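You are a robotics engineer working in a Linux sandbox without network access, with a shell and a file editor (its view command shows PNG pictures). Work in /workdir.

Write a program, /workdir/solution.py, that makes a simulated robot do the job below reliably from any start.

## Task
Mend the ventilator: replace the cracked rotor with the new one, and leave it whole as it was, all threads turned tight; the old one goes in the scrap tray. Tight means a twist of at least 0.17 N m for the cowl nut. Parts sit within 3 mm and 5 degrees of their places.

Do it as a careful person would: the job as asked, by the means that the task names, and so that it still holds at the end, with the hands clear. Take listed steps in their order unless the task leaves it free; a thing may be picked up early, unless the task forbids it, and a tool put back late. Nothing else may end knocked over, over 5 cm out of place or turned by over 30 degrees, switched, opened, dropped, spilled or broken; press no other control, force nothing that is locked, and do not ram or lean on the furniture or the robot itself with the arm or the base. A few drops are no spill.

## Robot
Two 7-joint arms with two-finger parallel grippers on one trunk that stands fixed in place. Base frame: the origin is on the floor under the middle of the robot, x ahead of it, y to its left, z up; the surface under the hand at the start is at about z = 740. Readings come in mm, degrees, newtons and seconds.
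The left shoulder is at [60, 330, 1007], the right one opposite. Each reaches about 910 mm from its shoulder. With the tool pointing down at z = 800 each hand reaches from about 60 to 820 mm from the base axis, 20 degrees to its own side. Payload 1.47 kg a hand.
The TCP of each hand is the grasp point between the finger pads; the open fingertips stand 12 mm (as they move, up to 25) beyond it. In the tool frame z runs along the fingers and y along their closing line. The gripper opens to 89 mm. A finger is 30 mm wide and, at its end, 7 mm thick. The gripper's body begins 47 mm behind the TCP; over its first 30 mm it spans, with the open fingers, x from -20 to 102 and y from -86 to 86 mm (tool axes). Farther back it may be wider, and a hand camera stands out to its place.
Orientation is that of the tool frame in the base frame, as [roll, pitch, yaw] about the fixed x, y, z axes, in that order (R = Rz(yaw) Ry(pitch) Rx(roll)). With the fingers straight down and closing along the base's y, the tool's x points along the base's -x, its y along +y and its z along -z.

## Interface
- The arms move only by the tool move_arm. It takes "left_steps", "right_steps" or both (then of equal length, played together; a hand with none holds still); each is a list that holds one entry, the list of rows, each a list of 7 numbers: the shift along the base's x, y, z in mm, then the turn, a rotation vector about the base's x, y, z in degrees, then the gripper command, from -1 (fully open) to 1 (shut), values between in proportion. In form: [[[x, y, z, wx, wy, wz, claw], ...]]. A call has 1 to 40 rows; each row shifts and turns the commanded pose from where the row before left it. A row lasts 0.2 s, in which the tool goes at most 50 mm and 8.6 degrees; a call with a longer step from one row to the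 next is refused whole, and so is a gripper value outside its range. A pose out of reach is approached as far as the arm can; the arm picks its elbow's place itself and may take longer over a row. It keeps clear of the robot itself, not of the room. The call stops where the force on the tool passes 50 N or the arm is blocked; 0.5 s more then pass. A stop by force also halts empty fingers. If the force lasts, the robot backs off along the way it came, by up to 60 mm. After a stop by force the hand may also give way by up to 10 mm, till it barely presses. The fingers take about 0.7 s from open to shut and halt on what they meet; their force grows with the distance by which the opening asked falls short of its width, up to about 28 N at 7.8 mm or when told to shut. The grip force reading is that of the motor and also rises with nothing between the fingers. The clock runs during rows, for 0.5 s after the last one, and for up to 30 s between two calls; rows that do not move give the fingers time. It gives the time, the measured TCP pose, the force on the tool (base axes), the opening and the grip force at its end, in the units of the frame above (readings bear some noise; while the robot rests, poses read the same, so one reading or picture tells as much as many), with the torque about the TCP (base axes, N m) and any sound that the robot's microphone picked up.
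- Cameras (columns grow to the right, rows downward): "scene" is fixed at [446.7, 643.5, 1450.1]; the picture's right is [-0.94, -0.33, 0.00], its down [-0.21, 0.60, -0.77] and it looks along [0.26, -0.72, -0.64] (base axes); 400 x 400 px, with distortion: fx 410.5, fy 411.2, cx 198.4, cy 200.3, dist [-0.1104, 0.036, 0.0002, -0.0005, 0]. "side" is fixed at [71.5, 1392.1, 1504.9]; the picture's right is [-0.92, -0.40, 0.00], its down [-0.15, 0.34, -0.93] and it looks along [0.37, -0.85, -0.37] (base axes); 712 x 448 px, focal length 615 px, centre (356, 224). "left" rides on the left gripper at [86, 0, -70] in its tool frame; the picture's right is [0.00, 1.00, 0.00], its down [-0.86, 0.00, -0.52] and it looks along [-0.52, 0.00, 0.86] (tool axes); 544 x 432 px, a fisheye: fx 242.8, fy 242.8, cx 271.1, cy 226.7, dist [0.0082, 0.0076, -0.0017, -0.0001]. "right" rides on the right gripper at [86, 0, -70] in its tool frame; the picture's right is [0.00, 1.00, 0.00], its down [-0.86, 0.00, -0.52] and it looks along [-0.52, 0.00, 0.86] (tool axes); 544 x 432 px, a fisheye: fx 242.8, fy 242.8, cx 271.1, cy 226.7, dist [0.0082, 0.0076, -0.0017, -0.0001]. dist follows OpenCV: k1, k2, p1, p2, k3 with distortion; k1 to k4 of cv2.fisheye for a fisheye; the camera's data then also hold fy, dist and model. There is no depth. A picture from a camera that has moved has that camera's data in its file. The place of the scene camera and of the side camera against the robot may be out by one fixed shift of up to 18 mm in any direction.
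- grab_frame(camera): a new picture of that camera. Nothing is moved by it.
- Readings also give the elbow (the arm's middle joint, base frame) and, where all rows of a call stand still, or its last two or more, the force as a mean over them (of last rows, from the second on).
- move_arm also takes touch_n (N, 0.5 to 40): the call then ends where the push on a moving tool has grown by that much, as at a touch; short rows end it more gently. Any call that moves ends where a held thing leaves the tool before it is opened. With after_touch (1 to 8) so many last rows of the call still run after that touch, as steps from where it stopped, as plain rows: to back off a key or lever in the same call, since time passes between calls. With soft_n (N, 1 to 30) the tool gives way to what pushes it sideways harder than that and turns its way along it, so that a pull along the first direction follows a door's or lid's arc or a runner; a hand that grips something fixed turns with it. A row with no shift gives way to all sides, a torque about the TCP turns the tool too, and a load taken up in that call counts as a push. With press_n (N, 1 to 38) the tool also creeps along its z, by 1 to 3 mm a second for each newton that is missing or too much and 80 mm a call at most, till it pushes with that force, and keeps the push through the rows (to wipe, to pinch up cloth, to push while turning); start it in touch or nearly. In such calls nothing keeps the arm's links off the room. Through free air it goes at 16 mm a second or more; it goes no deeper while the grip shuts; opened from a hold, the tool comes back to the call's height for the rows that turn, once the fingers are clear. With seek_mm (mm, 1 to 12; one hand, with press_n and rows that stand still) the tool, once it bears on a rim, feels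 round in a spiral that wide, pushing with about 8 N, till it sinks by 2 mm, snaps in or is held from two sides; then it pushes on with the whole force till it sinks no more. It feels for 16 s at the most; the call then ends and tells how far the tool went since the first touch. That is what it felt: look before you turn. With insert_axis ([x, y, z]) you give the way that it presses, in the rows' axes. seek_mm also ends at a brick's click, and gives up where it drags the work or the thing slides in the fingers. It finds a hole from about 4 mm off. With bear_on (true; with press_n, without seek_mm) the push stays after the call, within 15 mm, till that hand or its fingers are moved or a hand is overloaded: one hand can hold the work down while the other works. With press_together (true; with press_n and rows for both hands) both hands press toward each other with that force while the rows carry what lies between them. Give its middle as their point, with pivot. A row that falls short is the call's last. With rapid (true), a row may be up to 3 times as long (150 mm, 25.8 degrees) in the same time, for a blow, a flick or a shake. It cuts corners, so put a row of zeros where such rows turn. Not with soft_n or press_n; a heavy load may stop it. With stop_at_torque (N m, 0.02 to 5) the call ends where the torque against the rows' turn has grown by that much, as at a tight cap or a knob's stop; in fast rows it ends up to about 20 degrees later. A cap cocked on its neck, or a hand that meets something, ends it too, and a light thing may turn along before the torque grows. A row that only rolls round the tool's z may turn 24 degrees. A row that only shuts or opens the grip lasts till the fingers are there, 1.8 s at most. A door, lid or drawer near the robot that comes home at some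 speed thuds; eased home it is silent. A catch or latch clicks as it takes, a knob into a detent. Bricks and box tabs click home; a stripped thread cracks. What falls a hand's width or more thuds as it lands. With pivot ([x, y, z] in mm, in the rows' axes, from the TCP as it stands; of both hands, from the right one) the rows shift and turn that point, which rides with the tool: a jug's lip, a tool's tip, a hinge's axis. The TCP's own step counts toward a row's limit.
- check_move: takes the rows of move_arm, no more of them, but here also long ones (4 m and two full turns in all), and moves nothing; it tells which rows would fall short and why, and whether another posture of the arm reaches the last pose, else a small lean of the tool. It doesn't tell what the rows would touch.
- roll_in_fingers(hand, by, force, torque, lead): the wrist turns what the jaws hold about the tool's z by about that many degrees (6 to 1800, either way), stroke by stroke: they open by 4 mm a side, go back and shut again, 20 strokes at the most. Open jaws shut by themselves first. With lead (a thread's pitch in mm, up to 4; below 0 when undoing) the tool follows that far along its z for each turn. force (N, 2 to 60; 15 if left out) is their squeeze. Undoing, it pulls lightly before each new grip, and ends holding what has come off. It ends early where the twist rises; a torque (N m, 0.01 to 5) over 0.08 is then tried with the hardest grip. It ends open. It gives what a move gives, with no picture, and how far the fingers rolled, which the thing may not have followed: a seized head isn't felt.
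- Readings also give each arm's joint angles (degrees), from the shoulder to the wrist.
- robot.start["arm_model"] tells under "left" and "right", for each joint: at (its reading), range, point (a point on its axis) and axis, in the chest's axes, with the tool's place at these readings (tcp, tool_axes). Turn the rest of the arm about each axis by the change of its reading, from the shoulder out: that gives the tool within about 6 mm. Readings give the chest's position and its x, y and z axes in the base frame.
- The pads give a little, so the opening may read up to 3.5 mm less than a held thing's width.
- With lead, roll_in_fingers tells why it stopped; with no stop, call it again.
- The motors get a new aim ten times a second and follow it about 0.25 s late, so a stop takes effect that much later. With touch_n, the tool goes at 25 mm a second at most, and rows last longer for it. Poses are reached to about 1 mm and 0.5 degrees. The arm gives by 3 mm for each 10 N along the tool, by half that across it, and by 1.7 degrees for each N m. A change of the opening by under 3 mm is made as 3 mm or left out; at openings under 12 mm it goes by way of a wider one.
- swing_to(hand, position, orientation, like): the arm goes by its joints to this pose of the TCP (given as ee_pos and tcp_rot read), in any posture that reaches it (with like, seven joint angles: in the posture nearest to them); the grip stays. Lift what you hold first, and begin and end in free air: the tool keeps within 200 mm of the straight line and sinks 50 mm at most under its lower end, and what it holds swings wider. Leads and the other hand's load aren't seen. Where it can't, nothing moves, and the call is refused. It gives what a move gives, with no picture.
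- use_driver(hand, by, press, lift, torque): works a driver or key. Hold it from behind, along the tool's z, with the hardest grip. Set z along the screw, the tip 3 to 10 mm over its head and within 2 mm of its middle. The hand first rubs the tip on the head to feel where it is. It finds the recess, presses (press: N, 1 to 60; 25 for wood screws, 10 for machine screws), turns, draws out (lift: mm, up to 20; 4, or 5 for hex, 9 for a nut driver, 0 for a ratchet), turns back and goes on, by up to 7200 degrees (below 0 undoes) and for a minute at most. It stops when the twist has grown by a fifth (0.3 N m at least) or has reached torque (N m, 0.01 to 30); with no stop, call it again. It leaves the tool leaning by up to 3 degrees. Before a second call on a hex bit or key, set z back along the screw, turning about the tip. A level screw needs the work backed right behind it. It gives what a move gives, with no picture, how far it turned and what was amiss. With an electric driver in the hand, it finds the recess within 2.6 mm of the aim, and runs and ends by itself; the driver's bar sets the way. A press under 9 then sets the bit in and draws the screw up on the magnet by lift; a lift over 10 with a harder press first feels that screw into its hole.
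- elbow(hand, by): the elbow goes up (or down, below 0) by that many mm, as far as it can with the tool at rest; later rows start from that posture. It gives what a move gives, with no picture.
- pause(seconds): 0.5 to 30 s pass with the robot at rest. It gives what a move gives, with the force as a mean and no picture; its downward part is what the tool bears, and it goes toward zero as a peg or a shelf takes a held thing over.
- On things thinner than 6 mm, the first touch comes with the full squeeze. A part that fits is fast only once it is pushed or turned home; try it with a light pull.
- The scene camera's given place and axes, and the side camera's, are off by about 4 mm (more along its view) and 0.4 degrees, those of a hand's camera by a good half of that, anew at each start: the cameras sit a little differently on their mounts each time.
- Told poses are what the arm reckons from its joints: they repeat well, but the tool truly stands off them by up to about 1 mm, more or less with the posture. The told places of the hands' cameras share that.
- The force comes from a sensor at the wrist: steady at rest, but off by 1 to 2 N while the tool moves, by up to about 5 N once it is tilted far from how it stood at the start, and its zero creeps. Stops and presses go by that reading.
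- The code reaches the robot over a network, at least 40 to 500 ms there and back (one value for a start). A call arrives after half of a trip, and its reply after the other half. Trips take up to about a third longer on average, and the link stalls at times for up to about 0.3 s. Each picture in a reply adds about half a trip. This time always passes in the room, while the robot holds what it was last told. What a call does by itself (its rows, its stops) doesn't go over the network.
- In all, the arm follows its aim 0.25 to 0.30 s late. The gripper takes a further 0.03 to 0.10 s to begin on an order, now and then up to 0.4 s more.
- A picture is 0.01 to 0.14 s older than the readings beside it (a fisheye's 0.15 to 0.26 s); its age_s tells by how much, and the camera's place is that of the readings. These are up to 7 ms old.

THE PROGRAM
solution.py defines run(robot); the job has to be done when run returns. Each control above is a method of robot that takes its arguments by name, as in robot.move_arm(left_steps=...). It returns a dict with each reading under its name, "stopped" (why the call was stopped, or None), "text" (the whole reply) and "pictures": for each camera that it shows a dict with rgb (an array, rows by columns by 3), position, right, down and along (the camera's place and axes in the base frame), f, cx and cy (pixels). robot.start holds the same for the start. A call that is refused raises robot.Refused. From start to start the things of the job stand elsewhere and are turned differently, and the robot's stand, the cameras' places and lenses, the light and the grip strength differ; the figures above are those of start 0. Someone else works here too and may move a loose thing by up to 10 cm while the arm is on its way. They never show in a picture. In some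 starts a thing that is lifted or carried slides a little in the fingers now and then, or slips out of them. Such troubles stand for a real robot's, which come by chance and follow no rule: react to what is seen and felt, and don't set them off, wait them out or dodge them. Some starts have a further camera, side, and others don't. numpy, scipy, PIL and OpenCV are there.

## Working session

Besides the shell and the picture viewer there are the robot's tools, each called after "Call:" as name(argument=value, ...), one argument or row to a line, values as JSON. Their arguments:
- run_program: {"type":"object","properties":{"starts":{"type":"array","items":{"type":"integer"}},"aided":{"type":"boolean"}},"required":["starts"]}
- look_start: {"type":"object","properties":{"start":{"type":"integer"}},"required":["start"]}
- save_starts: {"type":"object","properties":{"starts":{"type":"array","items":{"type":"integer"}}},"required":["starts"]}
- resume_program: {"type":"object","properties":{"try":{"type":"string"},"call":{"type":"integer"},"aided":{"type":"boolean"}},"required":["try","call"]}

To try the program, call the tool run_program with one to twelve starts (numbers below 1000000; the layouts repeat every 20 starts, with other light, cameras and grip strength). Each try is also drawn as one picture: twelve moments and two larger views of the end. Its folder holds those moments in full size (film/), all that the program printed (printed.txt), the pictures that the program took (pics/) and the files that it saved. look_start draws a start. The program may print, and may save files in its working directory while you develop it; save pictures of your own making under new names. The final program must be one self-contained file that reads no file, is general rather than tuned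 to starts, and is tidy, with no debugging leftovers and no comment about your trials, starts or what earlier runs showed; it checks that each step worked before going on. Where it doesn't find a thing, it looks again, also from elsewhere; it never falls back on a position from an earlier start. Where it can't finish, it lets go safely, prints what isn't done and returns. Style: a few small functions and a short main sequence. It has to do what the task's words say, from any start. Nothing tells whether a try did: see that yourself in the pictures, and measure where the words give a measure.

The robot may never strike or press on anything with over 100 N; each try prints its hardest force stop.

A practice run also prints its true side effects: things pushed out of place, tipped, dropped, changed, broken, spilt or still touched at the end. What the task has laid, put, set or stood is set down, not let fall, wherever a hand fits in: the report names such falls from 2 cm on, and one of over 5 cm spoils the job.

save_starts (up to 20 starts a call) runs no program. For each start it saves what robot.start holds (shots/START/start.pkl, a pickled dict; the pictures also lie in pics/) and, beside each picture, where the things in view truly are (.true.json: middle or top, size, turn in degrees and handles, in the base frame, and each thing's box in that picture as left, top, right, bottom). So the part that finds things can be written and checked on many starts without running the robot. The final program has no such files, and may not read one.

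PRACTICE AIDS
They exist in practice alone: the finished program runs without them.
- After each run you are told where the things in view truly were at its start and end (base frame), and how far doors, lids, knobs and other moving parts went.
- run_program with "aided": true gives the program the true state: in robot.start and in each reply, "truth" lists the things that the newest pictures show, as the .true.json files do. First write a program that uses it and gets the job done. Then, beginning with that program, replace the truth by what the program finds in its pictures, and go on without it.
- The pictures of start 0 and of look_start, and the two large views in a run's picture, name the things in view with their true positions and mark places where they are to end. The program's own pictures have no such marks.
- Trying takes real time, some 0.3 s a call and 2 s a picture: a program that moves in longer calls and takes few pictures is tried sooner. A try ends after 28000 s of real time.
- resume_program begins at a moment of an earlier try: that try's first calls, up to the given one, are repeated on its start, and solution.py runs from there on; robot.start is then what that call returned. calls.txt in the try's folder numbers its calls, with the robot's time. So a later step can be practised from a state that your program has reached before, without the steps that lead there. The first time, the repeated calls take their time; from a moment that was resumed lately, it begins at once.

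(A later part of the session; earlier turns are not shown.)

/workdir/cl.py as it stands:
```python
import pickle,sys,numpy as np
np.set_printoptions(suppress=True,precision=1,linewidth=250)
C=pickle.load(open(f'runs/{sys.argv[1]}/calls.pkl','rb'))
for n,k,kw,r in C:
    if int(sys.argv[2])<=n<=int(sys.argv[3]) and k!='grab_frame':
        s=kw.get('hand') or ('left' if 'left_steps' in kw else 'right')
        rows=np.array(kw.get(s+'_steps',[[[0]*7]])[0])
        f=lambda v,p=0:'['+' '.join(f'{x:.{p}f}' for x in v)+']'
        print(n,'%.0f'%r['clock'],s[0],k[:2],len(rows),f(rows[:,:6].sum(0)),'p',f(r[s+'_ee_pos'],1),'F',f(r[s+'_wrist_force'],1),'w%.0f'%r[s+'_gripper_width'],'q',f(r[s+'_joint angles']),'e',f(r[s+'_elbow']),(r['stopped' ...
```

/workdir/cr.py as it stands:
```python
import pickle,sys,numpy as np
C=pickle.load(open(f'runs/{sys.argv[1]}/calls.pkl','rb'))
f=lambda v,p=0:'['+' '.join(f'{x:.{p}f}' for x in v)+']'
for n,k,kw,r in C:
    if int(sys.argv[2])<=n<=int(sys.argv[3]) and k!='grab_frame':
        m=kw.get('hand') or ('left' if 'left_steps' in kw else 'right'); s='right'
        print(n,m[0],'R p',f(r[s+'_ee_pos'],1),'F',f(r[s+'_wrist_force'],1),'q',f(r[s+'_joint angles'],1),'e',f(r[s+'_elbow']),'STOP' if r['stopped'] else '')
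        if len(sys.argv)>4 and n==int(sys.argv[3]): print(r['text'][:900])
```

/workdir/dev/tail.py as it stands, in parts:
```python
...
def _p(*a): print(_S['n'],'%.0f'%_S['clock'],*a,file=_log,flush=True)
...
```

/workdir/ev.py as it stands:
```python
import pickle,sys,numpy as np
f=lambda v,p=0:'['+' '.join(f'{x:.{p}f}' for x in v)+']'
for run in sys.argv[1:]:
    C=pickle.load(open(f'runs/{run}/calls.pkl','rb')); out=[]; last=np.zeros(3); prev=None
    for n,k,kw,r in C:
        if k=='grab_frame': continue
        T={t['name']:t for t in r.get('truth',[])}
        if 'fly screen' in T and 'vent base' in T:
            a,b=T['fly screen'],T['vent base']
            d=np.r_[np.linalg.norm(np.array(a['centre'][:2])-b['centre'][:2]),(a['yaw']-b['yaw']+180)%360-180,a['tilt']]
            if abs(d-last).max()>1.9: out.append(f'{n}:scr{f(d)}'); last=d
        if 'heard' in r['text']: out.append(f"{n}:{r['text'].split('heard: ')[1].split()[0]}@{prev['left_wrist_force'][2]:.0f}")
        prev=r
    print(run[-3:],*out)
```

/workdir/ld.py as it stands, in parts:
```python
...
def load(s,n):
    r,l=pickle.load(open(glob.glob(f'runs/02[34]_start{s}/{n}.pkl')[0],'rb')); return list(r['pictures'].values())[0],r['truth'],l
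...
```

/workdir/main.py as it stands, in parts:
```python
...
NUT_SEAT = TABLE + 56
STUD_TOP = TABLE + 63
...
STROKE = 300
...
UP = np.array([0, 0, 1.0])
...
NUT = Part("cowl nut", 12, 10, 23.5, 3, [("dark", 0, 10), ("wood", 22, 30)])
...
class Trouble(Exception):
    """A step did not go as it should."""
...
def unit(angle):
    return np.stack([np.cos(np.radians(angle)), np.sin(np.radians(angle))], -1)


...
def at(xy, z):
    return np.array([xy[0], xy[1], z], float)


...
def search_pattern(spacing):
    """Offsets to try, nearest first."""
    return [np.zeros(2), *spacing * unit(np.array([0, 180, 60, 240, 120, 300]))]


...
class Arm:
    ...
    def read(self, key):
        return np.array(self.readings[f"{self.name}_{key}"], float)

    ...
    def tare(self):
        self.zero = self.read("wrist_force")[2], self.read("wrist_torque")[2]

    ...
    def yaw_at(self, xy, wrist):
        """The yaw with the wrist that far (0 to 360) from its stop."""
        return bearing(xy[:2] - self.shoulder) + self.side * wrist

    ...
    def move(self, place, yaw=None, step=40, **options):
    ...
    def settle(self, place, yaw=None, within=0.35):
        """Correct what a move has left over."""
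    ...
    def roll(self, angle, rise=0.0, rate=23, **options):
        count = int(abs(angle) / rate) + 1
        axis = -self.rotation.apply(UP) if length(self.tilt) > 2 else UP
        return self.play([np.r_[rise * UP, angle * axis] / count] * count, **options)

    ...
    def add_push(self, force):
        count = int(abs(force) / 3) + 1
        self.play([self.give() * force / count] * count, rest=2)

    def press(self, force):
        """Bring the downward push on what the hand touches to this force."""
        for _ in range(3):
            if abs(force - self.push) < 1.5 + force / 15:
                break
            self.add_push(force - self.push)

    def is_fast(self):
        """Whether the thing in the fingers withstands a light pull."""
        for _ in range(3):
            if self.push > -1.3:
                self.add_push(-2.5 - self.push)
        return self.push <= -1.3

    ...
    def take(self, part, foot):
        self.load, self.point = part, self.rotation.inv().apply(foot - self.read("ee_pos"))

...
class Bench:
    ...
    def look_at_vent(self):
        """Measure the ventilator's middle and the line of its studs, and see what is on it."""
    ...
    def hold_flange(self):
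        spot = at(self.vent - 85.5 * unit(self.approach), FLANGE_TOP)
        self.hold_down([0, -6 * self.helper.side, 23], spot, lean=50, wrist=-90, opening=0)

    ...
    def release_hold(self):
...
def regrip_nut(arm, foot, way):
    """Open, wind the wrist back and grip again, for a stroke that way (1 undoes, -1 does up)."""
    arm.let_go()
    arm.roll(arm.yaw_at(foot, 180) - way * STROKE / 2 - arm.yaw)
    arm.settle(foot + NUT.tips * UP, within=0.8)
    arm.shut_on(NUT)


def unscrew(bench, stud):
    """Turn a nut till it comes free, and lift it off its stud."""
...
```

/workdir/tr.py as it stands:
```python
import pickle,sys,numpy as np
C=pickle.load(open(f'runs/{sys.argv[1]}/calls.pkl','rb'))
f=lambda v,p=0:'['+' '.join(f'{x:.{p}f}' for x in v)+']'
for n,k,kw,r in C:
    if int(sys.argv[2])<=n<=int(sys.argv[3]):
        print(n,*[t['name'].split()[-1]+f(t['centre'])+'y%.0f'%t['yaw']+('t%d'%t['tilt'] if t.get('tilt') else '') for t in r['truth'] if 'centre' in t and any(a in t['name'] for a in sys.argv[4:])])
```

Call:
run_program(
  starts=[150,152,153,154,155,156,157,158,159,160,163,165],
  aided=true,
)

```text
start 150: the program ran to its end; ended at 1213 s after 626 calls; force stops 0; side effects: none; picture: runs/028_start150/film.png
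truly, at the start (base frame, mm): vent base middle [637.0, 180.0, 771.0], turned -11.0 degrees; fly screen middle [637.0, 180.0, 768.0], turned -11.0 degrees; vent cowl middle [637.0, 180.0, 795.0], turned -11.0 degrees; rotor middle [670.0, -20.0, 751.0], turned 118.0 degrees; cowl nut middle [574.0, 192.0, 803.0], turned -11.0 degrees; cowl nut middle [700.0, 168.0, 803.0], turned -11.0 degrees; scrap top [745.0, -210.0, 744.0], turned -90.0 degrees; scrap tray middle [745.0, -210.0, 757.0], turned -90.0 degrees
truly, at the end (base frame, mm): vent base middle [638.0, 175.0, 771.0], turned -13.0 degrees; fly screen middle [639.0, 174.0, 768.0], turned -13.0 degrees; vent cowl middle [639.0, 175.0, 795.0], turned -12.0 degrees; rotor middle [639.0, 174.0, 777.0], turned 134.0 degrees; cowl nut middle [576.0, 189.0, 803.0], turned -19.0 degrees; cowl nut middle [701.0, 161.0, 803.0], turned -30.0 degrees; cracked rotor middle [748.0, -209.0, 755.0], turned -65.0 degrees; scrap top [745.0, -210.0, 744.0], turned -90.0 degrees
339 put the cowl on: the fingers missed the cowl
341 put the cowl on: stopped in row 3 (left hand): the held thing left the tool; the commanded pose i

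start 152: the program ran to its end; ended at 1319 s after 632 calls; force stops 0; side effects: none; picture: runs/028_start152/film.png
truly, at the start (base frame, mm): vent base middle [707.0, 34.0, 771.0], turned -78.0 degrees; fly screen middle [707.0, 34.0, 768.0], turned -78.0 degrees; vent cowl middle [707.0, 34.0, 795.0], turned -78.0 degrees; rotor middle [559.0, -185.0, 751.0], turned 135.0 degrees; cowl nut middle [693.0, 97.0, 803.0], turned -78.0 degrees; cowl nut middle [720.0, -28.0, 803.0], turned -78.0 degrees; scrap top [712.0, -179.0, 744.0], turned -94.0 degrees; scrap tray middle [712.0, -179.0, 757.0], turned -94.0 degrees
truly, at the end (base frame, mm): vent base middle [713.0, 44.0, 771.0], turned -76.0 degrees; fly screen middle [713.0, 44.0, 768.0], turned -76.0 degrees; vent cowl middle [713.0, 45.0, 795.0], turned -76.0 degrees; rotor middle [714.0, 44.0, 777.0], turned 142.0 degrees; cowl nut middle [697.0, 106.0, 803.0], turned -81.0 degrees; cowl nut middle [728.0, -18.0, 803.0], turned -111.0 degrees; cracked rotor middle [711.0, -178.0, 755.0], turned -74.0 degrees; scrap top [712.0, -179.0, 744.0], turned -94.0 degrees

start 153: the program ran to its end; ended at 1041 s after 621 calls; force stops 0; side effects: none; picture: runs/028_start153/film.png
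truly, at the start (base frame, mm): vent base middle [552.0, 177.0, 771.0], turned -128.0 degrees; fly screen middle [552.0, 177.0, 768.0], turned -128.0 degrees; vent cowl middle [552.0, 177.0, 795.0], turned -128.0 degrees; rotor middle [430.0, -100.0, 751.0], turned -104.0 degrees; cowl nut middle [591.0, 228.0, 803.0], turned -128.0 degrees; cowl nut middle [512.0, 127.0, 803.0], turned -128.0 degrees; scrap top [595.0, -110.0, 744.0], turned -90.0 degrees; scrap tray middle [595.0, -110.0, 757.0], turned -90.0 degrees; vent leaflet middle [862.0, 168.0, 873.0], turned -94.0 degrees
truly, at the end (base frame, mm): vent base middle [559.0, 171.0, 771.0], turned -131.0 degrees; fly screen middle [559.0, 171.0, 768.0], turned -131.0 degrees; vent cowl middle [558.0, 171.0, 795.0], turned -131.0 degrees; rotor middle [560.0, 172.0, 777.0], turned -139.0 degrees; cowl nut middle [601.0, 220.0, 803.0], turned -147.0 degrees; cowl nut middle [517.0, 123.0, 803.0], turned -154.0 degrees; cracked rotor middle [597.0, -109.0, 755.0], turned -64.0 degrees; scrap top [595.0, -110.0, 744.0], turned -90.0 degrees

start 154: the program ran to its end; ended at 1066 s after 613 calls; force stops 0; side effects: none; picture: runs/028_start154/film.png
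truly, at the start (base frame, mm): vent base middle [578.0, 146.0, 771.0], turned -30.0 degrees; fly screen middle [578.0, 146.0, 768.0], turned -30.0 degrees; vent cowl middle [578.0, 146.0, 795.0], turned -30.0 degrees; rotor middle [437.0, -138.0, 751.0], turned -127.0 degrees; cowl nut middle [523.0, 178.0, 803.0], turned -30.0 degrees; cowl nut middle [633.0, 113.0, 803.0], turned -30.0 degrees; scrap top [595.0, -260.0, 744.0], turned -90.0 degrees; scrap tray middle [595.0, -260.0, 757.0], turned -90.0 degrees
truly, at the end (base frame, mm): vent base middle [582.0, 141.0, 771.0], turned -29.0 degrees; fly screen middle [581.0, 140.0, 768.0], turned -30.0 degrees; vent cowl middle [582.0, 141.0, 795.0], turned -30.0 degrees; rotor middle [582.0, 142.0, 777.0], turned -63.0 degrees; cowl nut middle [638.0, 110.0, 803.0], turned -47.0 degrees; cowl nut middle [526.0, 172.0, 803.0], turned -32.0 degrees; cracked rotor middle [596.0, -258.0, 755.0], turned -62.0 degrees; scrap top [595.0, -260.0, 744.0], turned -90.0 degrees; scrap tray middle [595.0, -260.0, 757.0], turned -90.0 degrees

start 155: the program ran to its end; ended at 1143 s after 619 calls; force stops 1, the hardest at 50 N; side effects: none; picture: runs/028_start155/film.png
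truly, at the start (base frame, mm): vent base middle [558.0, 234.0, 771.0], turned -97.0 degrees; fly screen middle [558.0, 234.0, 768.0], turned -97.0 degrees; vent cowl middle [558.0, 234.0, 795.0], turned -97.0 degrees; rotor middle [739.0, 77.0, 751.0], turned 110.0 degrees; cowl nut middle [566.0, 298.0, 803.0], turned -97.0 degrees; cowl nut middle [550.0, 171.0, 803.0], turned -97.0 degrees; scrap top [658.0, -116.0, 744.0], turned 36.0 degrees; scrap tray middle [658.0, -116.0, 757.0], turned 36.0 degrees
truly, at the end (base frame, mm): vent base middle [563.0, 232.0, 771.0], turned -99.0 degrees; fly screen middle [563.0, 231.0, 768.0], turned -99.0 degrees; vent cowl middle [563.0, 232.0, 795.0], turned -99.0 degrees; rotor middle [563.0, 231.0, 777.0], turned 88.0 degrees; cowl nut middle [572.0, 296.0, 803.0], turned -105.0 degrees; cowl nut middle [553.0, 169.0, 803.0], turned -120.0 degrees; cracked rotor middle [660.0, -116.0, 755.0], turned -58.0 degrees; scrap top [658.0, -116.0, 744.0], turned 36.0 degrees

start 156: the program ran to its end; ended at 996 s after 558 calls; force stops 0; side effects: none; picture: runs/028_start156/film.png
truly, at the start (base frame, mm): vent base middle [526.0, 158.0, 771.0], turned -60.0 degrees; fly screen middle [526.0, 158.0, 768.0], turned -60.0 degrees; vent cowl middle [526.0, 158.0, 795.0], turned -60.0 degrees; rotor middle [414.0, -102.0, 751.0], turned -147.0 degrees; cowl nut middle [494.0, 214.0, 803.0], turned -60.0 degrees; cowl nut middle [559.0, 103.0, 803.0], turned -60.0 degrees; scrap top [565.0, -95.0, 744.0], turned -93.0 degrees; scrap tray middle [565.0, -95.0, 757.0], turned -93.0 degrees
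truly, at the end (base frame, mm): vent base middle [531.0, 161.0, 771.0], turned -56.0 degrees; fly screen middle [531.0, 162.0, 768.0], turned -58.0 degrees; vent cowl middle [531.0, 162.0, 795.0], turned -57.0 degrees; rotor middle [531.0, 162.0, 777.0], turned -113.0 degrees; cowl nut middle [495.0, 215.0, 803.0], turned -62.0 degrees; cowl nut middle [566.0, 108.0, 803.0], turned -76.0 degrees; cracked rotor middle [564.0, -95.0, 755.0], turned -58.0 degrees; scrap top [566.0, -95.0, 744.0], turned -93.0 degrees

start 157: the program ran to its end; ended at 1034 s after 607 calls; force stops 0; side effects: none; picture: runs/028_start157/film.png
truly, at the start (base frame, mm): vent base middle [581.0, 165.0, 771.0], turned -71.0 degrees; fly screen middle [581.0, 165.0, 768.0], turned -71.0 degrees; vent cowl middle [581.0, 165.0, 795.0], turned -71.0 degrees; rotor middle [544.0, -44.0, 751.0], turned -38.0 degrees; cowl nut middle [560.0, 226.0, 803.0], turned -71.0 degrees; cowl nut middle [602.0, 105.0, 803.0], turned -71.0 degrees; scrap top [546.0, -208.0, 744.0], turned -156.0 degrees; scrap tray middle [546.0, -208.0, 757.0], turned -156.0 degrees; vent leaflet middle [815.0, -38.0, 873.0], turned -92.0 degrees
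truly, at the end (base frame, mm): vent base middle [587.0, 166.0, 771.0], turned -72.0 degrees; fly screen middle [586.0, 166.0, 768.0], turned -72.0 degrees; vent cowl middle [587.0, 166.0, 795.0], turned -72.0 degrees; rotor middle [586.0, 166.0, 777.0], turned -28.0 degrees; cowl nut middle [607.0, 105.0, 803.0], turned -83.0 degrees; cowl nut middle [567.0, 227.0, 803.0], turned -79.0 degrees; cracked rotor middle [547.0, -207.0, 755.0], turned -67.0 degrees; scrap top [546.0, -208.0, 744.0], turned -156.0 degrees; scrap tray middle [546.0, -208.0, 757.0], turned -156.0 degrees
334 put the cowl on: the fingers missed the cowl

start 158: the program ran to its end; ended at 1232 s after 588 calls; force stops 0; side effects: none; picture: runs/028_start158/film.png
truly, at the start (base frame, mm): vent base middle [578.0, 43.0, 771.0], turned -85.0 degrees; fly screen middle [578.0, 43.0, 768.0], turned -85.0 degrees; vent cowl middle [578.0, 43.0, 795.0], turned -85.0 degrees; rotor middle [468.0, -165.0, 751.0], turned -85.0 degrees; cowl nut middle [572.0, 106.0, 803.0], turned -85.0 degrees; cowl nut middle [584.0, -21.0, 803.0], turned -85.0 degrees; scrap top [595.0, -260.0, 744.0], turned -90.0 degrees; scrap tray middle [595.0, -260.0, 757.0], turned -90.0 degrees; vent leaflet middle [830.0, 196.0, 873.0], turned -87.0 degrees
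truly, at the end (base frame, mm): vent base middle [578.0, 38.0, 771.0], turned -82.0 degrees; fly screen middle [577.0, 39.0, 768.0], turned -82.0 degrees; vent cowl middle [578.0, 38.0, 795.0], turned -82.0 degrees; rotor middle [578.0, 39.0, 777.0], turned -74.0 degrees; cowl nut middle [587.0, -25.0, 803.0], turned -96.0 degrees; cowl nut middle [569.0, 101.0, 803.0], turned -89.0 degrees; cracked rotor middle [597.0, -261.0, 755.0], turned -71.0 degrees; scrap top [595.0, -260.0, 744.0], turned -90.0 degrees; scrap tray middle [595.0, -260.0, 757.0], turned -90.0 degrees

start 159: the program ran to its end; ended at 1098 s after 616 calls; force stops 0; side effects: none; picture: runs/028_start159/film.png
truly, at the start (base frame, mm): vent base middle [689.0, 155.0, 771.0], turned -125.0 degrees; fly screen middle [689.0, 155.0, 768.0], turned -125.0 degrees; vent cowl middle [689.0, 155.0, 795.0], turned -125.0 degrees; rotor middle [522.0, -59.0, 751.0], turned -105.0 degrees; cowl nut middle [726.0, 207.0, 803.0], turned -125.0 degrees; cowl nut middle [652.0, 103.0, 803.0], turned -125.0 degrees; scrap top [695.0, -260.0, 744.0], turned -90.0 degrees; scrap tray middle [695.0, -260.0, 757.0], turned -90.0 degrees
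truly, at the end (base frame, mm): vent base middle [696.0, 161.0, 771.0], turned -124.0 degrees; fly screen middle [696.0, 160.0, 768.0], turned -126.0 degrees; vent cowl middle [696.0, 160.0, 795.0], turned -124.0 degrees; rotor middle [697.0, 161.0, 777.0], turned -144.0 degrees; cowl nut middle [660.0, 108.0, 803.0], turned -136.0 degrees; cowl nut middle [731.0, 214.0, 803.0], turned -129.0 degrees; cracked rotor middle [696.0, -259.0, 755.0], turned -60.0 degrees; scrap top [695.0, -260.0, 744.0], turned -90.0 degrees; scrap tray middle [695.0, -260.0, 757.0], turned -90.0 degrees
283 press the new rotor on: the fingers missed the new rotor

start 160: the program ran to its end; ended at 1325 s after 615 calls; force stops 1, the hardest at 98 N; side effects: none; picture: runs/028_start160/film.png
truly, at the start (base frame, mm): vent base middle [623.0, 43.0, 771.0], turned -109.0 degrees; fly screen middle [623.0, 43.0, 768.0], turned -109.0 degrees; vent cowl middle [623.0, 43.0, 795.0], turned -109.0 degrees; rotor middle [576.0, -215.0, 751.0], turned 24.0 degrees; cowl nut middle [644.0, 104.0, 803.0], turned -109.0 degrees; cowl nut middle [602.0, -18.0, 803.0], turned -109.0 degrees; scrap top [745.0, -210.0, 744.0], turned -90.0 degrees; scrap tray middle [745.0, -210.0, 757.0], turned -90.0 degrees
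truly, at the end (base frame, mm): vent base middle [635.0, 45.0, 771.0], turned -115.0 degrees; fly screen middle [634.0, 45.0, 768.0], turned -113.0 degrees; vent cowl middle [635.0, 45.0, 795.0], turned -115.0 degrees; rotor middle [634.0, 45.0, 777.0], turned 8.0 degrees; cowl nut middle [663.0, 103.0, 803.0], turned -128.0 degrees; cowl nut middle [608.0, -13.0, 803.0], turned -125.0 degrees; cracked rotor middle [748.0, -210.0, 755.0], turned -80.0 degrees; scrap top [745.0, -210.0, 744.0], turned -90.0 degrees

start 163: the program ran to its end; ended at 1102 s after 573 calls; force stops 0; side effects: none; picture: runs/028_start163/film.png
truly, at the start (base frame, mm): vent base middle [460.0, 295.0, 771.0], turned -84.0 degrees; fly screen middle [460.0, 295.0, 768.0], turned -84.0 degrees; vent cowl middle [460.0, 295.0, 795.0], turned -84.0 degrees; rotor middle [431.0, 62.0, 751.0], turned -22.0 degrees; cowl nut middle [454.0, 358.0, 803.0], turned -84.0 degrees; cowl nut middle [467.0, 231.0, 803.0], turned -84.0 degrees; scrap top [607.0, 13.0, 744.0], turned 32.0 degrees; scrap tray middle [607.0, 13.0, 757.0], turned 32.0 degrees
truly, at the end (base frame, mm): vent base middle [467.0, 294.0, 771.0], turned -84.0 degrees; fly screen middle [468.0, 296.0, 768.0], turned -83.0 degrees; vent cowl middle [467.0, 295.0, 795.0], turned -84.0 degrees; rotor middle [466.0, 295.0, 777.0], turned -27.0 degrees; cowl nut middle [474.0, 231.0, 803.0], turned -128.0 degrees; cowl nut middle [460.0, 358.0, 803.0], turned -89.0 degrees; cracked rotor middle [607.0, 14.0, 755.0], turned -49.0 degrees; scrap top [607.0, 13.0, 744.0], turned 32.0 degrees

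start 165: the program ran to its end; ended at 1125 s after 617 calls; force stops 0; side effects: none; picture: runs/028_start165/film.png
truly, at the start (base frame, mm): vent base middle [622.0, 249.0, 771.0], turned -86.0 degrees; fly screen middle [622.0, 249.0, 768.0], turned -86.0 degrees; vent cowl middle [622.0, 249.0, 795.0], turned -86.0 degrees; rotor middle [402.0, 104.0, 751.0], turned 132.0 degrees; cowl nut middle [617.0, 313.0, 803.0], turned -86.0 degrees; cowl nut middle [626.0, 186.0, 803.0], turned -86.0 degrees; scrap top [595.0, -160.0, 744.0], turned -90.0 degrees; scrap tray middle [595.0, -160.0, 757.0], turned -90.0 degrees; vent leaflet middle [845.0, 254.0, 873.0], turned -94.0 degrees
truly, at the end (base frame, mm): vent base middle [620.0, 253.0, 771.0], turned -84.0 degrees; fly screen middle [620.0, 254.0, 768.0], turned -83.0 degrees; vent cowl middle [619.0, 254.0, 795.0], turned -84.0 degrees; rotor middle [620.0, 253.0, 777.0], turned 141.0 degrees; cowl nut middle [627.0, 190.0, 803.0], turned -112.0 degrees; cowl nut middle [612.0, 317.0, 803.0], turned -89.0 degrees; cracked rotor middle [593.0, -158.0, 755.0], turned -68.0 degrees; scrap top [595.0, -160.0, 744.0], turned -90.0 degrees
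```

```bash
cd /workdir; for s in 160 155; do grep -h -B2 -A1 "limit" runs/028_start$s/log.txt | cut -c1-150; done; python3 cl.py 028_start150 336 342 60 | cut -c1-75; python3 tr.py 028_start150 335 342 'vent cowl' | paste - - - -; python3 ev.py $(cd runs; ls -d 028*)
```

```text
74 164   roll 300 False yaw 308 push 0.1 twist 0.00 [604.13 102.86 805.4 ]
75 165   fast True -1.4 [604.73 102.56 805.5 ]
80 178    !! [] stopped in row 15 (right hand): the force on the tool passed its limit at 98 N (the readings are from after the stop); the commanded p
80 178   roll 300 True yaw 290 push -0.3 twist 0.00 [603.8  97.2 806. ]
138 267   roll 300 False yaw 315 push -3.1 twist 0.03 [591.34 185.42 805.1 ]
138 267   fast True -3.1 [591.34 185.42 805.1 ]
143 278    !! [] stopped in row 16 (right hand): the force on the tool passed its limit at 50 N (the readings are from after the stop); the commanded 
143 278   roll 300 True yaw 315 push -0.2 twist 0.00 [591.64 184.94 805.7 ]
336 624 l mo 1 [-2 -1 -4 -0 0 0] p [594.6 430.9 790.9] F [-1.0 0.1 20.0] w5
337 626 l mo 1 [-2 0 -3 -0 1 -0] p [594.6 431.8 791.0] F [1.1 0.3 22.5] w58
338 626 l mo 1 [-2 -1 -4 -0 1 0] p [594.8 431.5 790.9] F [0.0 0.6 26.4] w58
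339 628 l mo 2 [0 0 0 0 0 0] p [591.4 429.8 784.5] F [0.9 0.7 19.5] w0 q [-
340 630 l mo 5 [-2 -0 -4 -0 0 0] p [591.3 429.7 784.5] F [0.7 0.2 25.3] w0 
341 631 l mo 4 [-0 -0 70 1 -1 0] p [581.7 427.7 809.6] F [-0.1 -0.3 0.3] w0
342 634 l mo 11 [-7 -1 -16 -0 1 0] p [575.3 426.2 793.6] F [-0.3 -0.3 0.4] 
335 cowl[639 468 759]y-64	336 cowl[639 468 759]y-64	337 cowl[639 468 759]y-64	338 cowl[639 468 759]y-64
339 cowl[635 458 759]y-64	340 cowl[635 458 759]y-64	341 cowl[625 456 759]y-65	342 cowl[625 456 759]y-65
150 212:pop@-17 215:scr[3 0 0] 309:snap@23
152 239:pop@-20 241:scr[2 0 1] 353:snap@20 434:scr[1 2 0] 451:scr[0 0 0]
153 232:pop@-18 234:scr[2 0 0] 331:snap@26 394:scr[1 2 0] 476:scr[1 0 0]
154 216:pop@-19 221:scr[2 0 0] 333:snap@25
155 216:pop@-16 218:scr[2 0 0] 326:snap@22 439:scr[0 0 0]
156 212:pop@-17 214:scr[2 0 0] 284:snap@26 344:scr[1 -2 0]
157 221:pop@-17 224:scr[2 0 0] 294:scr[0 0 0] 311:snap@27 352:scr[2 0 0]
158 213:pop@-11 214:scr[2 1 0] 310:snap@26 436:scr[1 -1 0]
159 219:pop@-16 222:scr[2 0 0] 324:snap@26 384:scr[1 -2 0]
160 197:scr[2 -1 0] 213:pop@-18 334:snap@21 602:scr[1 2 0]
163 211:pop@-14 213:scr[2 0 0] 274:snap@19 337:scr[1 -2 0] 364:scr[2 0 0]
165 227:pop@-16 228:scr[2 0 0] 322:snap@30 411:scr[0 1 0]
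```

```bash
cd /workdir && python3 cl.py 028_start160 74 84 26 | cut -c1-75; python3 cr.py 028_start160 79 81 | cut -c1-60; python3 tr.py 028_start160 79 81 base nut 'vent cowl' screen; cat > rel2.py <<'E'
import pickle,sys,numpy as np
f=lambda v,p=0:'['+' '.join(f'{x:.{p}f}' for x in v)+']'
for run in sys.argv[1:]:
    C={c[0]:c for c in pickle.load(open(f'runs/{run}/calls.pkl','rb'))}
    out=[]; rolls=[]
    for l in open(f'runs/{run}/log.txt'):
        if 'roll 300' in l: rolls.append(int(l.split()[0]))
        if 'take cowl nut' in l and rolls:
            n=rolls[-1]; a,b=C[n-1][3],C[n][3]
            B=lambda r:[np.r_[t['centre'][:2],t['yaw']] for t in r['truth'] if t['name']=='vent base'][0]
            out.append(f"{len(rolls)}x{n} dp{f(np.array(b['left_ee_pos'])-a['left_ee_pos'])} db{f(B(b)-B(a))} all{f(B(a)-B(C[rolls[0]-1][3]))}"); rolls=[]
    print(run[-3:],*out)
E
python3 rel2.py $(cd runs; ls -d 028*)
```

```text
74 164 l mo 16 [0 0 2 0 0 300] p [604.2 102.7 829.9] F [-1.8 2.3 0.4] w24 q
75 165 l mo 3 [1 -0 2 -0 -0 0] p [604.8 102.4 830.0] F [-1.7 2.6 -1.1] w24 
76 167 l mo 2 [0 0 0 0 0 0] p [606.1 100.9 832.6] F [-0.4 -0.2 0.3] w38 q [
77 171 l mo 14 [0 0 0 0 0 -300] p [605.7 100.6 832.3] F [0.0 0.1 0.5] w38 q
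78 172 l mo 1 [-1 -0 -4 -0 0 0] p [605.5 100.0 828.4] F [-0.1 0.1 0.2] w38 
79 174 l mo 2 [0 0 0 0 0 0] p [605.6 100.9 828.6] F [-0.2 2.7 0.9] w23 q [-
80 178 l mo 16 [0 0 2 0 0 300] p [603.8 97.2 830.5] F [-0.4 -0.8 -0.1] w24 
81 179 l mo 3 [0 -0 2 0 -0 0] p [605.7 99.1 832.4] F [-0.1 -0.1 0.2] w24 q 
82 181 l mo 3 [1 -0 2 -0 -0 0] p [606.2 99.9 834.3] F [-0.1 -0.1 -0.1] w24 
83 183 l mo 3 [0 -0 2 0 -0 0] p [606.9 99.4 834.9] F [0.0 0.0 0.1] w24 q [3
84 185 l mo 5 [0 0 8 -0 0 0] p [606.8 99.2 843.8] F [-0.2 0.0 0.1] w24 q [3
79 l R p [531.0 8.4 764.9] F [1.0 0.4 14.9] q [5.9 34.7 32.6
80 l R p [531.7 8.3 764.8] F [0.6 -0.1 0.8] q [6.2 34.7 32.3
81 l R p [531.2 8.8 764.9] F [0.3 -0.1 0.6] q [6.2 34.7 32.4
79 base[625 40 771]y-73 screen[625 40 768]y-73 cowl[625 40 795]y-73 nut[606 101 809]y-130 nut[644 -21 803]y-73
80 base[631 46 771]y-79 screen[631 47 768]y-80 cowl[630 46 795]y-79 nut[604 96 812]y150t3 nut[643 -16 803]y-79
81 base[631 46 771]y-79 screen[631 47 768]y-80 cowl[630 46 795]y-79 nut[606 98 814]y150t3 nut[643 -16 803]y-79
150 8x81 dp[-0 -0 2] db[0 2 -1] all[0 0 0] 8x141 dp[0 -0 3] db[1 1 -1] all[0 0 0]
152 8x102 dp[0 1 2] db[0 0 0] all[1 0 0] 8x166 dp[-0 -0 2] db[0 0 0] all[1 0 0]
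153 8x97 dp[-0 1 1] db[0 1 0] all[1 0 0] 8x163 dp[0 -1 2] db[2 -1 -2] all[1 -1 0]
154 8x86 dp[-0 0 1] db[0 1 0] all[0 -1 0] 8x146 dp[-0 -0 1] db[0 0 0] all[1 0 0]
155 8x82 dp[0 1 1] db[0 1 0] all[0 0 0] 8x143 dp[1 0 1] db[1 0 0] all[1 -1 -1]
156 8x80 dp[-0 -0 2] db[0 0 0] all[1 0 1] 8x139 dp[0 0 2] db[0 0 0] all[0 1 0]
157 8x87 dp[-0 -0 3] db[0 1 -1] all[2 1 1] 8x152 dp[1 0 2] db[0 0 -1] all[1 0 0]
158 8x86 dp[-0 0 1] db[0 0 0] all[0 0 0] 8x146 dp[-0 -0 3] db[1 -1 0] all[1 1 0]
159 8x92 dp[-0 1 1] db[-1 0 1] all[1 1 0] 8x149 dp[-0 1 2] db[0 1 1] all[1 0 0]
160 8x80 dp[-2 -4 2] db[6 6 -6] all[1 0 0] 8x139 dp[0 1 2] db[0 0 -1] all[1 0 1]
163 8x77 dp[0 -0 2] db[0 0 -1] all[0 0 1] 8x136 dp[0 -0 2] db[0 0 0] all[1 0 0]
165 8x92 dp[0 -0 1] db[0 0 0] all[0 2 1] 8x155 dp[0 0 2] db[0 1 0] all[1 0 1]
```

```bash
cd /workdir && cat > dev/exp_kick.py <<'E'
def _B():
    T={t['name']:t for t in _S['last']['truth']}
    return np.r_[T['vent base']['centre'][:2],T['vent base']['yaw'],T['fly screen']['yaw']-T['vent base']['yaw']]
def _stops(bench,n0):
    return [c[3]['stopped'].split('(')[1][0]+c[3]['stopped'].split(' at ')[1].split()[0] for c in bench.hand.robot.calls if c[0]>n0 and c[3]['stopped'] and 'limit' in c[3]['stopped']]
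def _cycle(bench,variant,held):
    arm=bench.hand; b=_B()
    stud=bench.vent+b[:2]-_S['b0'][:2]+64*unit(bench.stud_line+b[2]-_S['b0'][2])
    n0=_S['n']
    for offset in search_pattern(1.8):
        arm.roll(arm.yaw_at(stud,180)-60-arm.yaw)
        arm.settle(at(stud+offset,STUD_TOP+6),within=0.6)
        arm.move(at(arm.place,STUD_TOP-8),step=0.8,touch_n=2); arm.tare(); arm.add_push(3)
        arm.roll(-90,-0.25,rate=12)
        if arm.is_fast(): break
    else: raise Trouble('no capture')
    arm.add_push(2-arm.push)
    _p('CAP',held,variant,_B()-b,_stops(bench,n0))
    b=_B(); stud=bench.vent+b[:2]-_S['b0'][:2]+64*unit(bench.stud_line+b[2]-_S['b0'][2])
    if held: bench.helper.press(15)
    regrip_nut(arm,at(stud,NUT_SEAT+5),1)
    b=_B(); n0=_S['n']; f=arm.read('wrist_force')
    if variant=='slow': arm.roll(STROKE,2.0,rest=2); arm.is_fast()
    if variant=='quick': arm.roll(STROKE,0.0); arm.move(arm.place+4*UP,step=5)
    if variant=='pull': arm.is_fast(); arm.roll(STROKE,1.5)
    arm.move(arm.place+5*UP,step=3,touch_n=4)
    _p('REL',held,variant,_B()-b,_stops(bench,n0),f)
    arm.take(NUT,arm.place-NUT.tips*UP)
def _t(bench):
    try:
        bench.hold_flange(); bench.look_at_vent(); _S['b0']=_B()
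        unscrew(bench,bench.stud(1))
        for held in (1,0):
            for k in range(5 if held else 7):
                for v in ('slow','quick','pull'): _cycle(bench,v,held)
            bench.release_hold()
    except Trouble as t: print('ended',_S['n'],t)
STEPS=STEPS[:1]+[('test',_t)]
E
cat main.py dev/tail.py dev/exp_kick.py > solution.py
```

```text
(no output)
```

Call:
run_program(
  starts=[160,155,145,153,144,148,142],
  aided=true,
)

```text
start 160: the program ran to its end; ended at 1430 s after 713 calls; force stops 0; side effects: none; picture: runs/029_start160/film.png
truly, at the start (base frame, mm): vent base middle [623.0, 43.0, 771.0], turned -109.0 degrees; fly screen middle [623.0, 43.0, 768.0], turned -109.0 degrees; vent cowl middle [623.0, 43.0, 795.0], turned -109.0 degrees; rotor middle [576.0, -215.0, 751.0], turned 24.0 degrees; cowl nut middle [644.0, 104.0, 803.0], turned -109.0 degrees; cowl nut middle [602.0, -18.0, 803.0], turned -109.0 degrees; scrap top [745.0, -210.0, 744.0], turned -90.0 degrees; scrap tray middle [745.0, -210.0, 757.0], turned -90.0 degrees
truly, at the end (base frame, mm): vent base middle [644.0, 67.0, 771.0], turned -74.0 degrees; fly screen middle [645.0, 66.0, 768.0], turned -76.0 degrees; vent cowl middle [643.0, 67.0, 795.0], turned -73.0 degrees; rotor middle [576.0, -215.0, 751.0], turned 24.0 degrees; cowl nut middle [628.0, 189.0, 747.0], turned -156.0 degrees; cowl nut middle [662.0, 6.0, 803.0], turned -74.0 degrees; scrap top [745.0, -210.0, 744.0], turned -90.0 degrees

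start 155: the program ran to its end; ended at 1197 s after 701 calls; force stops 0; side effects: none; picture: runs/029_start155/film.png
truly, at the start (base frame, mm): vent base middle [558.0, 234.0, 771.0], turned -97.0 degrees; fly screen middle [558.0, 234.0, 768.0], turned -97.0 degrees; vent cowl middle [558.0, 234.0, 795.0], turned -97.0 degrees; rotor middle [739.0, 77.0, 751.0], turned 110.0 degrees; cowl nut middle [566.0, 298.0, 803.0], turned -97.0 degrees; cowl nut middle [550.0, 171.0, 803.0], turned -97.0 degrees; scrap top [658.0, -116.0, 744.0], turned 36.0 degrees; scrap tray middle [658.0, -116.0, 757.0], turned 36.0 degrees
truly, at the end (base frame, mm): vent base middle [570.0, 274.0, 771.0], turned -50.0 degrees; fly screen middle [569.0, 275.0, 768.0], turned -49.0 degrees; vent cowl middle [570.0, 274.0, 795.0], turned -50.0 degrees; rotor middle [739.0, 77.0, 751.0], turned 110.0 degrees; cowl nut middle [505.0, 398.0, 747.0], turned -166.0 degrees; cowl nut middle [611.0, 225.0, 803.0], turned -50.0 degrees; scrap top [658.0, -116.0, 744.0], turned 36.0 degrees

start 145: the program ran to its end; ended at 710 s after 437 calls; force stops 1, the hardest at 50 N; side effects: none; picture: runs/029_start145/film.png
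truly, at the start (base frame, mm): vent base middle [622.0, 249.0, 771.0], turned -86.0 degrees; fly screen middle [622.0, 249.0, 768.0], turned -86.0 degrees; vent cowl middle [622.0, 249.0, 795.0], turned -86.0 degrees; rotor middle [402.0, 104.0, 751.0], turned 132.0 degrees; cowl nut middle [617.0, 313.0, 803.0], turned -86.0 degrees; cowl nut middle [626.0, 186.0, 803.0], turned -86.0 degrees; scrap top [595.0, -160.0, 744.0], turned -90.0 degrees; scrap tray middle [595.0, -160.0, 757.0], turned -90.0 degrees
truly, at the end (base frame, mm): vent base middle [619.0, 283.0, 771.0], turned -63.0 degrees; fly screen middle [620.0, 283.0, 768.0], turned -63.0 degrees; vent cowl middle [619.0, 283.0, 795.0], turned -63.0 degrees; rotor middle [402.0, 104.0, 751.0], turned 132.0 degrees; cowl nut middle [552.0, 397.0, 747.0], turned -98.0 degrees; cowl nut middle [648.0, 226.0, 803.0], turned -59.0 degrees; scrap top [595.0, -160.0, 744.0], turned -90.0 degrees
ended 411 no capture

start 153: the program ran to its end; ended at 991 s after 633 calls; force stops 3, the hardest at 50 N; side effects: none; picture: runs/029_start153/film.png
truly, at the start (base frame, mm): vent base middle [552.0, 177.0, 771.0], turned -128.0 degrees; fly screen middle [552.0, 177.0, 768.0], turned -128.0 degrees; vent cowl middle [552.0, 177.0, 795.0], turned -128.0 degrees; rotor middle [430.0, -100.0, 751.0], turned -104.0 degrees; cowl nut middle [591.0, 228.0, 803.0], turned -128.0 degrees; cowl nut middle [512.0, 127.0, 803.0], turned -128.0 degrees; scrap top [595.0, -110.0, 744.0], turned -90.0 degrees; scrap tray middle [595.0, -110.0, 757.0], turned -90.0 degrees; vent leaflet middle [862.0, 168.0, 873.0], turned -94.0 degrees
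truly, at the end (base frame, mm): vent base middle [557.0, 200.0, 771.0], turned -48.0 degrees; fly screen middle [558.0, 200.0, 768.0], turned -49.0 degrees; vent cowl middle [557.0, 201.0, 795.0], turned -48.0 degrees; rotor middle [430.0, -100.0, 751.0], turned -104.0 degrees; cowl nut middle [474.0, 313.0, 747.0], turned -18.0 degrees; cowl nut middle [600.0, 153.0, 803.0], turned -39.0 degrees; scrap top [595.0, -110.0, 744.0], turned -90.0 degrees
ended 611 stopped in row 12 (left hand): the force on the tool passed its limit at 50 N (the readings are from after the stop); the commanded pose is now the measured one

start 144: the program ran to its end; ended at 297 s after 169 calls; force stops 1, the hardest at 50 N; side effects: none; picture: runs/029_start144/film.png
truly, at the start (base frame, mm): vent base middle [539.0, 174.0, 771.0], turned -115.0 degrees; fly screen middle [539.0, 174.0, 768.0], turned -115.0 degrees; vent cowl middle [539.0, 174.0, 795.0], turned -115.0 degrees; rotor middle [394.0, -21.0, 751.0], turned -78.0 degrees; cowl nut middle [565.0, 233.0, 803.0], turned -115.0 degrees; cowl nut middle [512.0, 116.0, 803.0], turned -115.0 degrees; scrap top [595.0, -160.0, 744.0], turned -90.0 degrees; scrap tray middle [595.0, -160.0, 757.0], turned -90.0 degrees
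truly, at the end (base frame, mm): vent base middle [539.0, 177.0, 771.0], turned -60.0 degrees; fly screen middle [539.0, 177.0, 768.0], turned -62.0 degrees; vent cowl middle [539.0, 177.0, 795.0], turned -60.0 degrees; rotor middle [394.0, -21.0, 751.0], turned -78.0 degrees; cowl nut middle [464.0, 313.0, 747.0], turned -19.0 degrees; cowl nut middle [571.0, 121.0, 803.0], turned -60.0 degrees; scrap top [595.0, -160.0, 744.0], turned -90.0 degrees
ended 146 stopped in row 9 (left hand): the force on the tool passed its limit at 50 N (the readings are from after the stop); the commanded pose is now the measured one

start 148: the program ran to its end; ended at 777 s after 437 calls; force stops 0; side effects: none; picture: runs/029_start148/film.png
truly, at the start (base frame, mm): vent base middle [523.0, 249.0, 771.0], turned -136.0 degrees; fly screen middle [523.0, 249.0, 768.0], turned -136.0 degrees; vent cowl middle [523.0, 249.0, 795.0], turned -136.0 degrees; rotor middle [469.0, -9.0, 751.0], turned 15.0 degrees; cowl nut middle [569.0, 294.0, 803.0], turned -136.0 degrees; cowl nut middle [477.0, 205.0, 803.0], turned -136.0 degrees; scrap top [595.0, -160.0, 744.0], turned -90.0 degrees; scrap tray middle [595.0, -160.0, 757.0], turned -90.0 degrees
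truly, at the end (base frame, mm): vent base middle [521.0, 292.0, 771.0], turned -64.0 degrees; fly screen middle [521.0, 292.0, 768.0], turned -63.0 degrees; vent cowl middle [522.0, 292.0, 795.0], turned -64.0 degrees; rotor middle [469.0, -9.0, 751.0], turned 15.0 degrees; cowl nut middle [461.0, 402.0, 747.0], turned -105.0 degrees; cowl nut middle [550.0, 235.0, 803.0], turned -64.0 degrees; scrap top [595.0, -160.0, 744.0], turned -90.0 degrees
ended 414 no capture

start 142: the program ran to its end; ended at 371 s after 172 calls; force stops 1, the hardest at 50 N; side effects: none; picture: runs/029_start142/film.png
truly, at the start (base frame, mm): vent base middle [542.0, 186.0, 771.0], turned -138.0 degrees; fly screen middle [542.0, 186.0, 768.0], turned -138.0 degrees; vent cowl middle [542.0, 186.0, 795.0], turned -138.0 degrees; rotor middle [566.0, -20.0, 751.0], turned -91.0 degrees; cowl nut middle [590.0, 229.0, 803.0], turned -138.0 degrees; cowl nut middle [495.0, 144.0, 803.0], turned -138.0 degrees; scrap top [645.0, -210.0, 744.0], turned -90.0 degrees; scrap tray middle [645.0, -210.0, 757.0], turned -90.0 degrees
truly, at the end (base frame, mm): vent base middle [545.0, 189.0, 771.0], turned -62.0 degrees; fly screen middle [545.0, 189.0, 768.0], turned -62.0 degrees; vent cowl middle [545.0, 189.0, 795.0], turned -61.0 degrees; rotor middle [566.0, -20.0, 751.0], turned -91.0 degrees; cowl nut middle [455.0, 321.0, 747.0], turned -117.0 degrees; cowl nut middle [575.0, 133.0, 803.0], turned -61.0 degrees; scrap top [645.0, -210.0, 744.0], turned -90.0 degrees; scrap tray middle [645.0, -210.0, 757.0], turned -90.0 degrees
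ended 148 no capture
```

```bash
cd /workdir; cat > kick.py <<'E'
import glob,re,sys,numpy as np,collections
D=collections.defaultdict(list)
for f in sorted(glob.glob(f'runs/{sys.argv[1]}*/log.txt')):
    for l in open(f):
        m=re.match(r'(\d+) \d+ (CAP|REL) (\d) (\w+) \[(.*?)\] \[(.*?)\]',l)
        if m:
            v=np.array(m[5].split(),float); d=np.hypot(*v[:2])
            D[m[2],m[3],m[4] if m[2]=='REL' or len(sys.argv)>2 else ''].append((max(d,abs(v[2])),abs(v[3]),m[6],f[14:17]+':'+m[1]))
for k,v in sorted(D.items()):
    print(k,len(v),'base hist',np.bincount(np.minimum(np.round([x[0] for x in v]).astype(int),6)),'scr',np.bincount([int(x[1]) for x in v]),[f"{x[3]}={x[0]:.0f}{x[2]}" for x in v if x[2] or x[0]>4.5])
E
python3 kick.py 029; python3 cl.py 029_start144 138 147 40 | cut -c1-75; python3 tr.py 029_start144 143 147 base nut | cut -c1-70;  python3 cl.py 029_start153 606 612 40 | cut -c1-75; python3 tr.py 029_start153 608 612 base nut| cut -c1-70
```

```text
('CAP', '0', '') 60 base hist [19 41] scr [41 17  2] []
('CAP', '1', '') 76 base hist [21 43  8  3  0  0  1] scr [61  9  5  1] ["145:155=3'r50'", '145:344=20', "153:164=1'r50'"]
('REL', '0', 'pull') 19 base hist [ 1 11  6  0  0  0  1] scr [ 8 10  0  0  0  1] ['155:537=6']
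('REL', '0', 'quick') 20 base hist [9 8 3] scr [16  4] []
('REL', '0', 'slow') 21 base hist [ 6 12  3] scr [15  6] []
('REL', '1', 'pull') 25 base hist [ 6 14  3  2] scr [19  5  1] ["153:245=3'r50'"]
('REL', '1', 'quick') 25 base hist [12 13] scr [23  2] []
('REL', '1', 'slow') 26 base hist [ 8 11  2  1  1  0  3] scr [22  3  0  1] ['145:288=10', '145:353=13', '155:162=10']
138 246 l mo 3 [1 -0 2 0 -0 0] p [505.0 233.6 829.7] F [-0.7 -2.3 -2.7] w24
139 249 l mo 14 [0 0 2 0 0 300] p [505.7 234.5 832.2] F [0.1 -0.1 -0.2] w24
140 250 l mo 2 [0 0 5 -0 0 0] p [505.5 234.2 837.0] F [0.1 0.0 -0.2] w24 q 
141 253 l mo 10 [0 0 0 0 0 -210] p [505.2 234.3 837.4] F [0.2 0.0 -0.1] w24
142 254 l mo 1 [1 1 -1 0 0 0] p [506.7 234.3 836.4] F [0.2 0.0 -0.1] w24 q 
143 254 l mo 1 [0 1 0 0 -0 0] p [507.2 235.0 836.7] F [-0.1 -0.2 -0.1] w24 
144 255 l mo 1 [-0 0 -0 0 0 -0] p [506.0 235.6 836.6] F [0.2 0.0 -0.3] w24 
145 256 l mo 1 [0 -0 -0 0 -0 -0] p [506.8 235.0 836.9] F [0.1 0.1 -0.2] w24
146 259 l mo 19 [0 0 -14 0 0 0] p [505.5 236.9 829.0] F [0.4 0.3 -2.2] w24 
147 260 r mo 3 [0 0 8 -1 1 -0] p [452.8 127.7 772.9] F [0.1 -0.1 0.2] w0 q 
143 base[539 180 771]y-59 nut[508 234 817]y-30t4 nut[572 126 803]y-58
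144 base[539 180 771]y-59 nut[506 234 817]y-30t4 nut[572 126 803]y-58
145 base[539 180 771]y-59 nut[507 233 817]y-30t4 nut[572 126 803]y-58
146 base[539 177 772]y-60 nut[507 232 810]y-19 nut[570 121 803]y-60
147 base[539 177 772]y-60 nut[507 232 810]y-19 nut[570 121 804]y-60
606 952 l mo 1 [-0 0 0 0 0 0] p [515.3 248.6 836.5] F [-0.5 0.9 -0.5] w23 q
607 953 l mo 1 [-1 0 0 0 -0 -0] p [514.1 247.9 836.3] F [-0.2 0.9 -0.5] w23
608 954 l mo 1 [0 1 0 -0 0 -0] p [515.0 249.6 836.5] F [-0.1 0.5 -0.5] w23 
609 954 l mo 1 [-0 -1 0 0 -0 0] p [513.7 248.8 836.4] F [-0.2 0.8 -0.6] w23
610 955 l mo 1 [0 0 0 0 -0 0] p [514.6 248.6 836.6] F [-0.3 0.9 0.1] w23 q 
611 958 l mo 18 [0 0 -14 0 -0 0] p [511.9 249.3 827.8] F [-0.1 0.3 -3.3] w2
612 959 r mo 1 [0 0 17 0 -0 0] p [381.9 74.7 905.5] F [-0.5 1.3 -0.4] w0 q 
608 base[557 201 771]y-49 nut[515 250 818]y-25 nut[599 152 803]y-40
609 base[557 201 771]y-49 nut[514 250 818]y-25 nut[599 152 803]y-40
610 base[557 201 771]y-49 nut[515 249 818]y-25 nut[599 152 803]y-40
611 base[556 201 772]y-48 nut[513 248 809]y-18 nut[600 153 803]y-39
612 base[558 200 771]y-48 nut[514 248 811]y-18 nut[600 153 803]y-39
```

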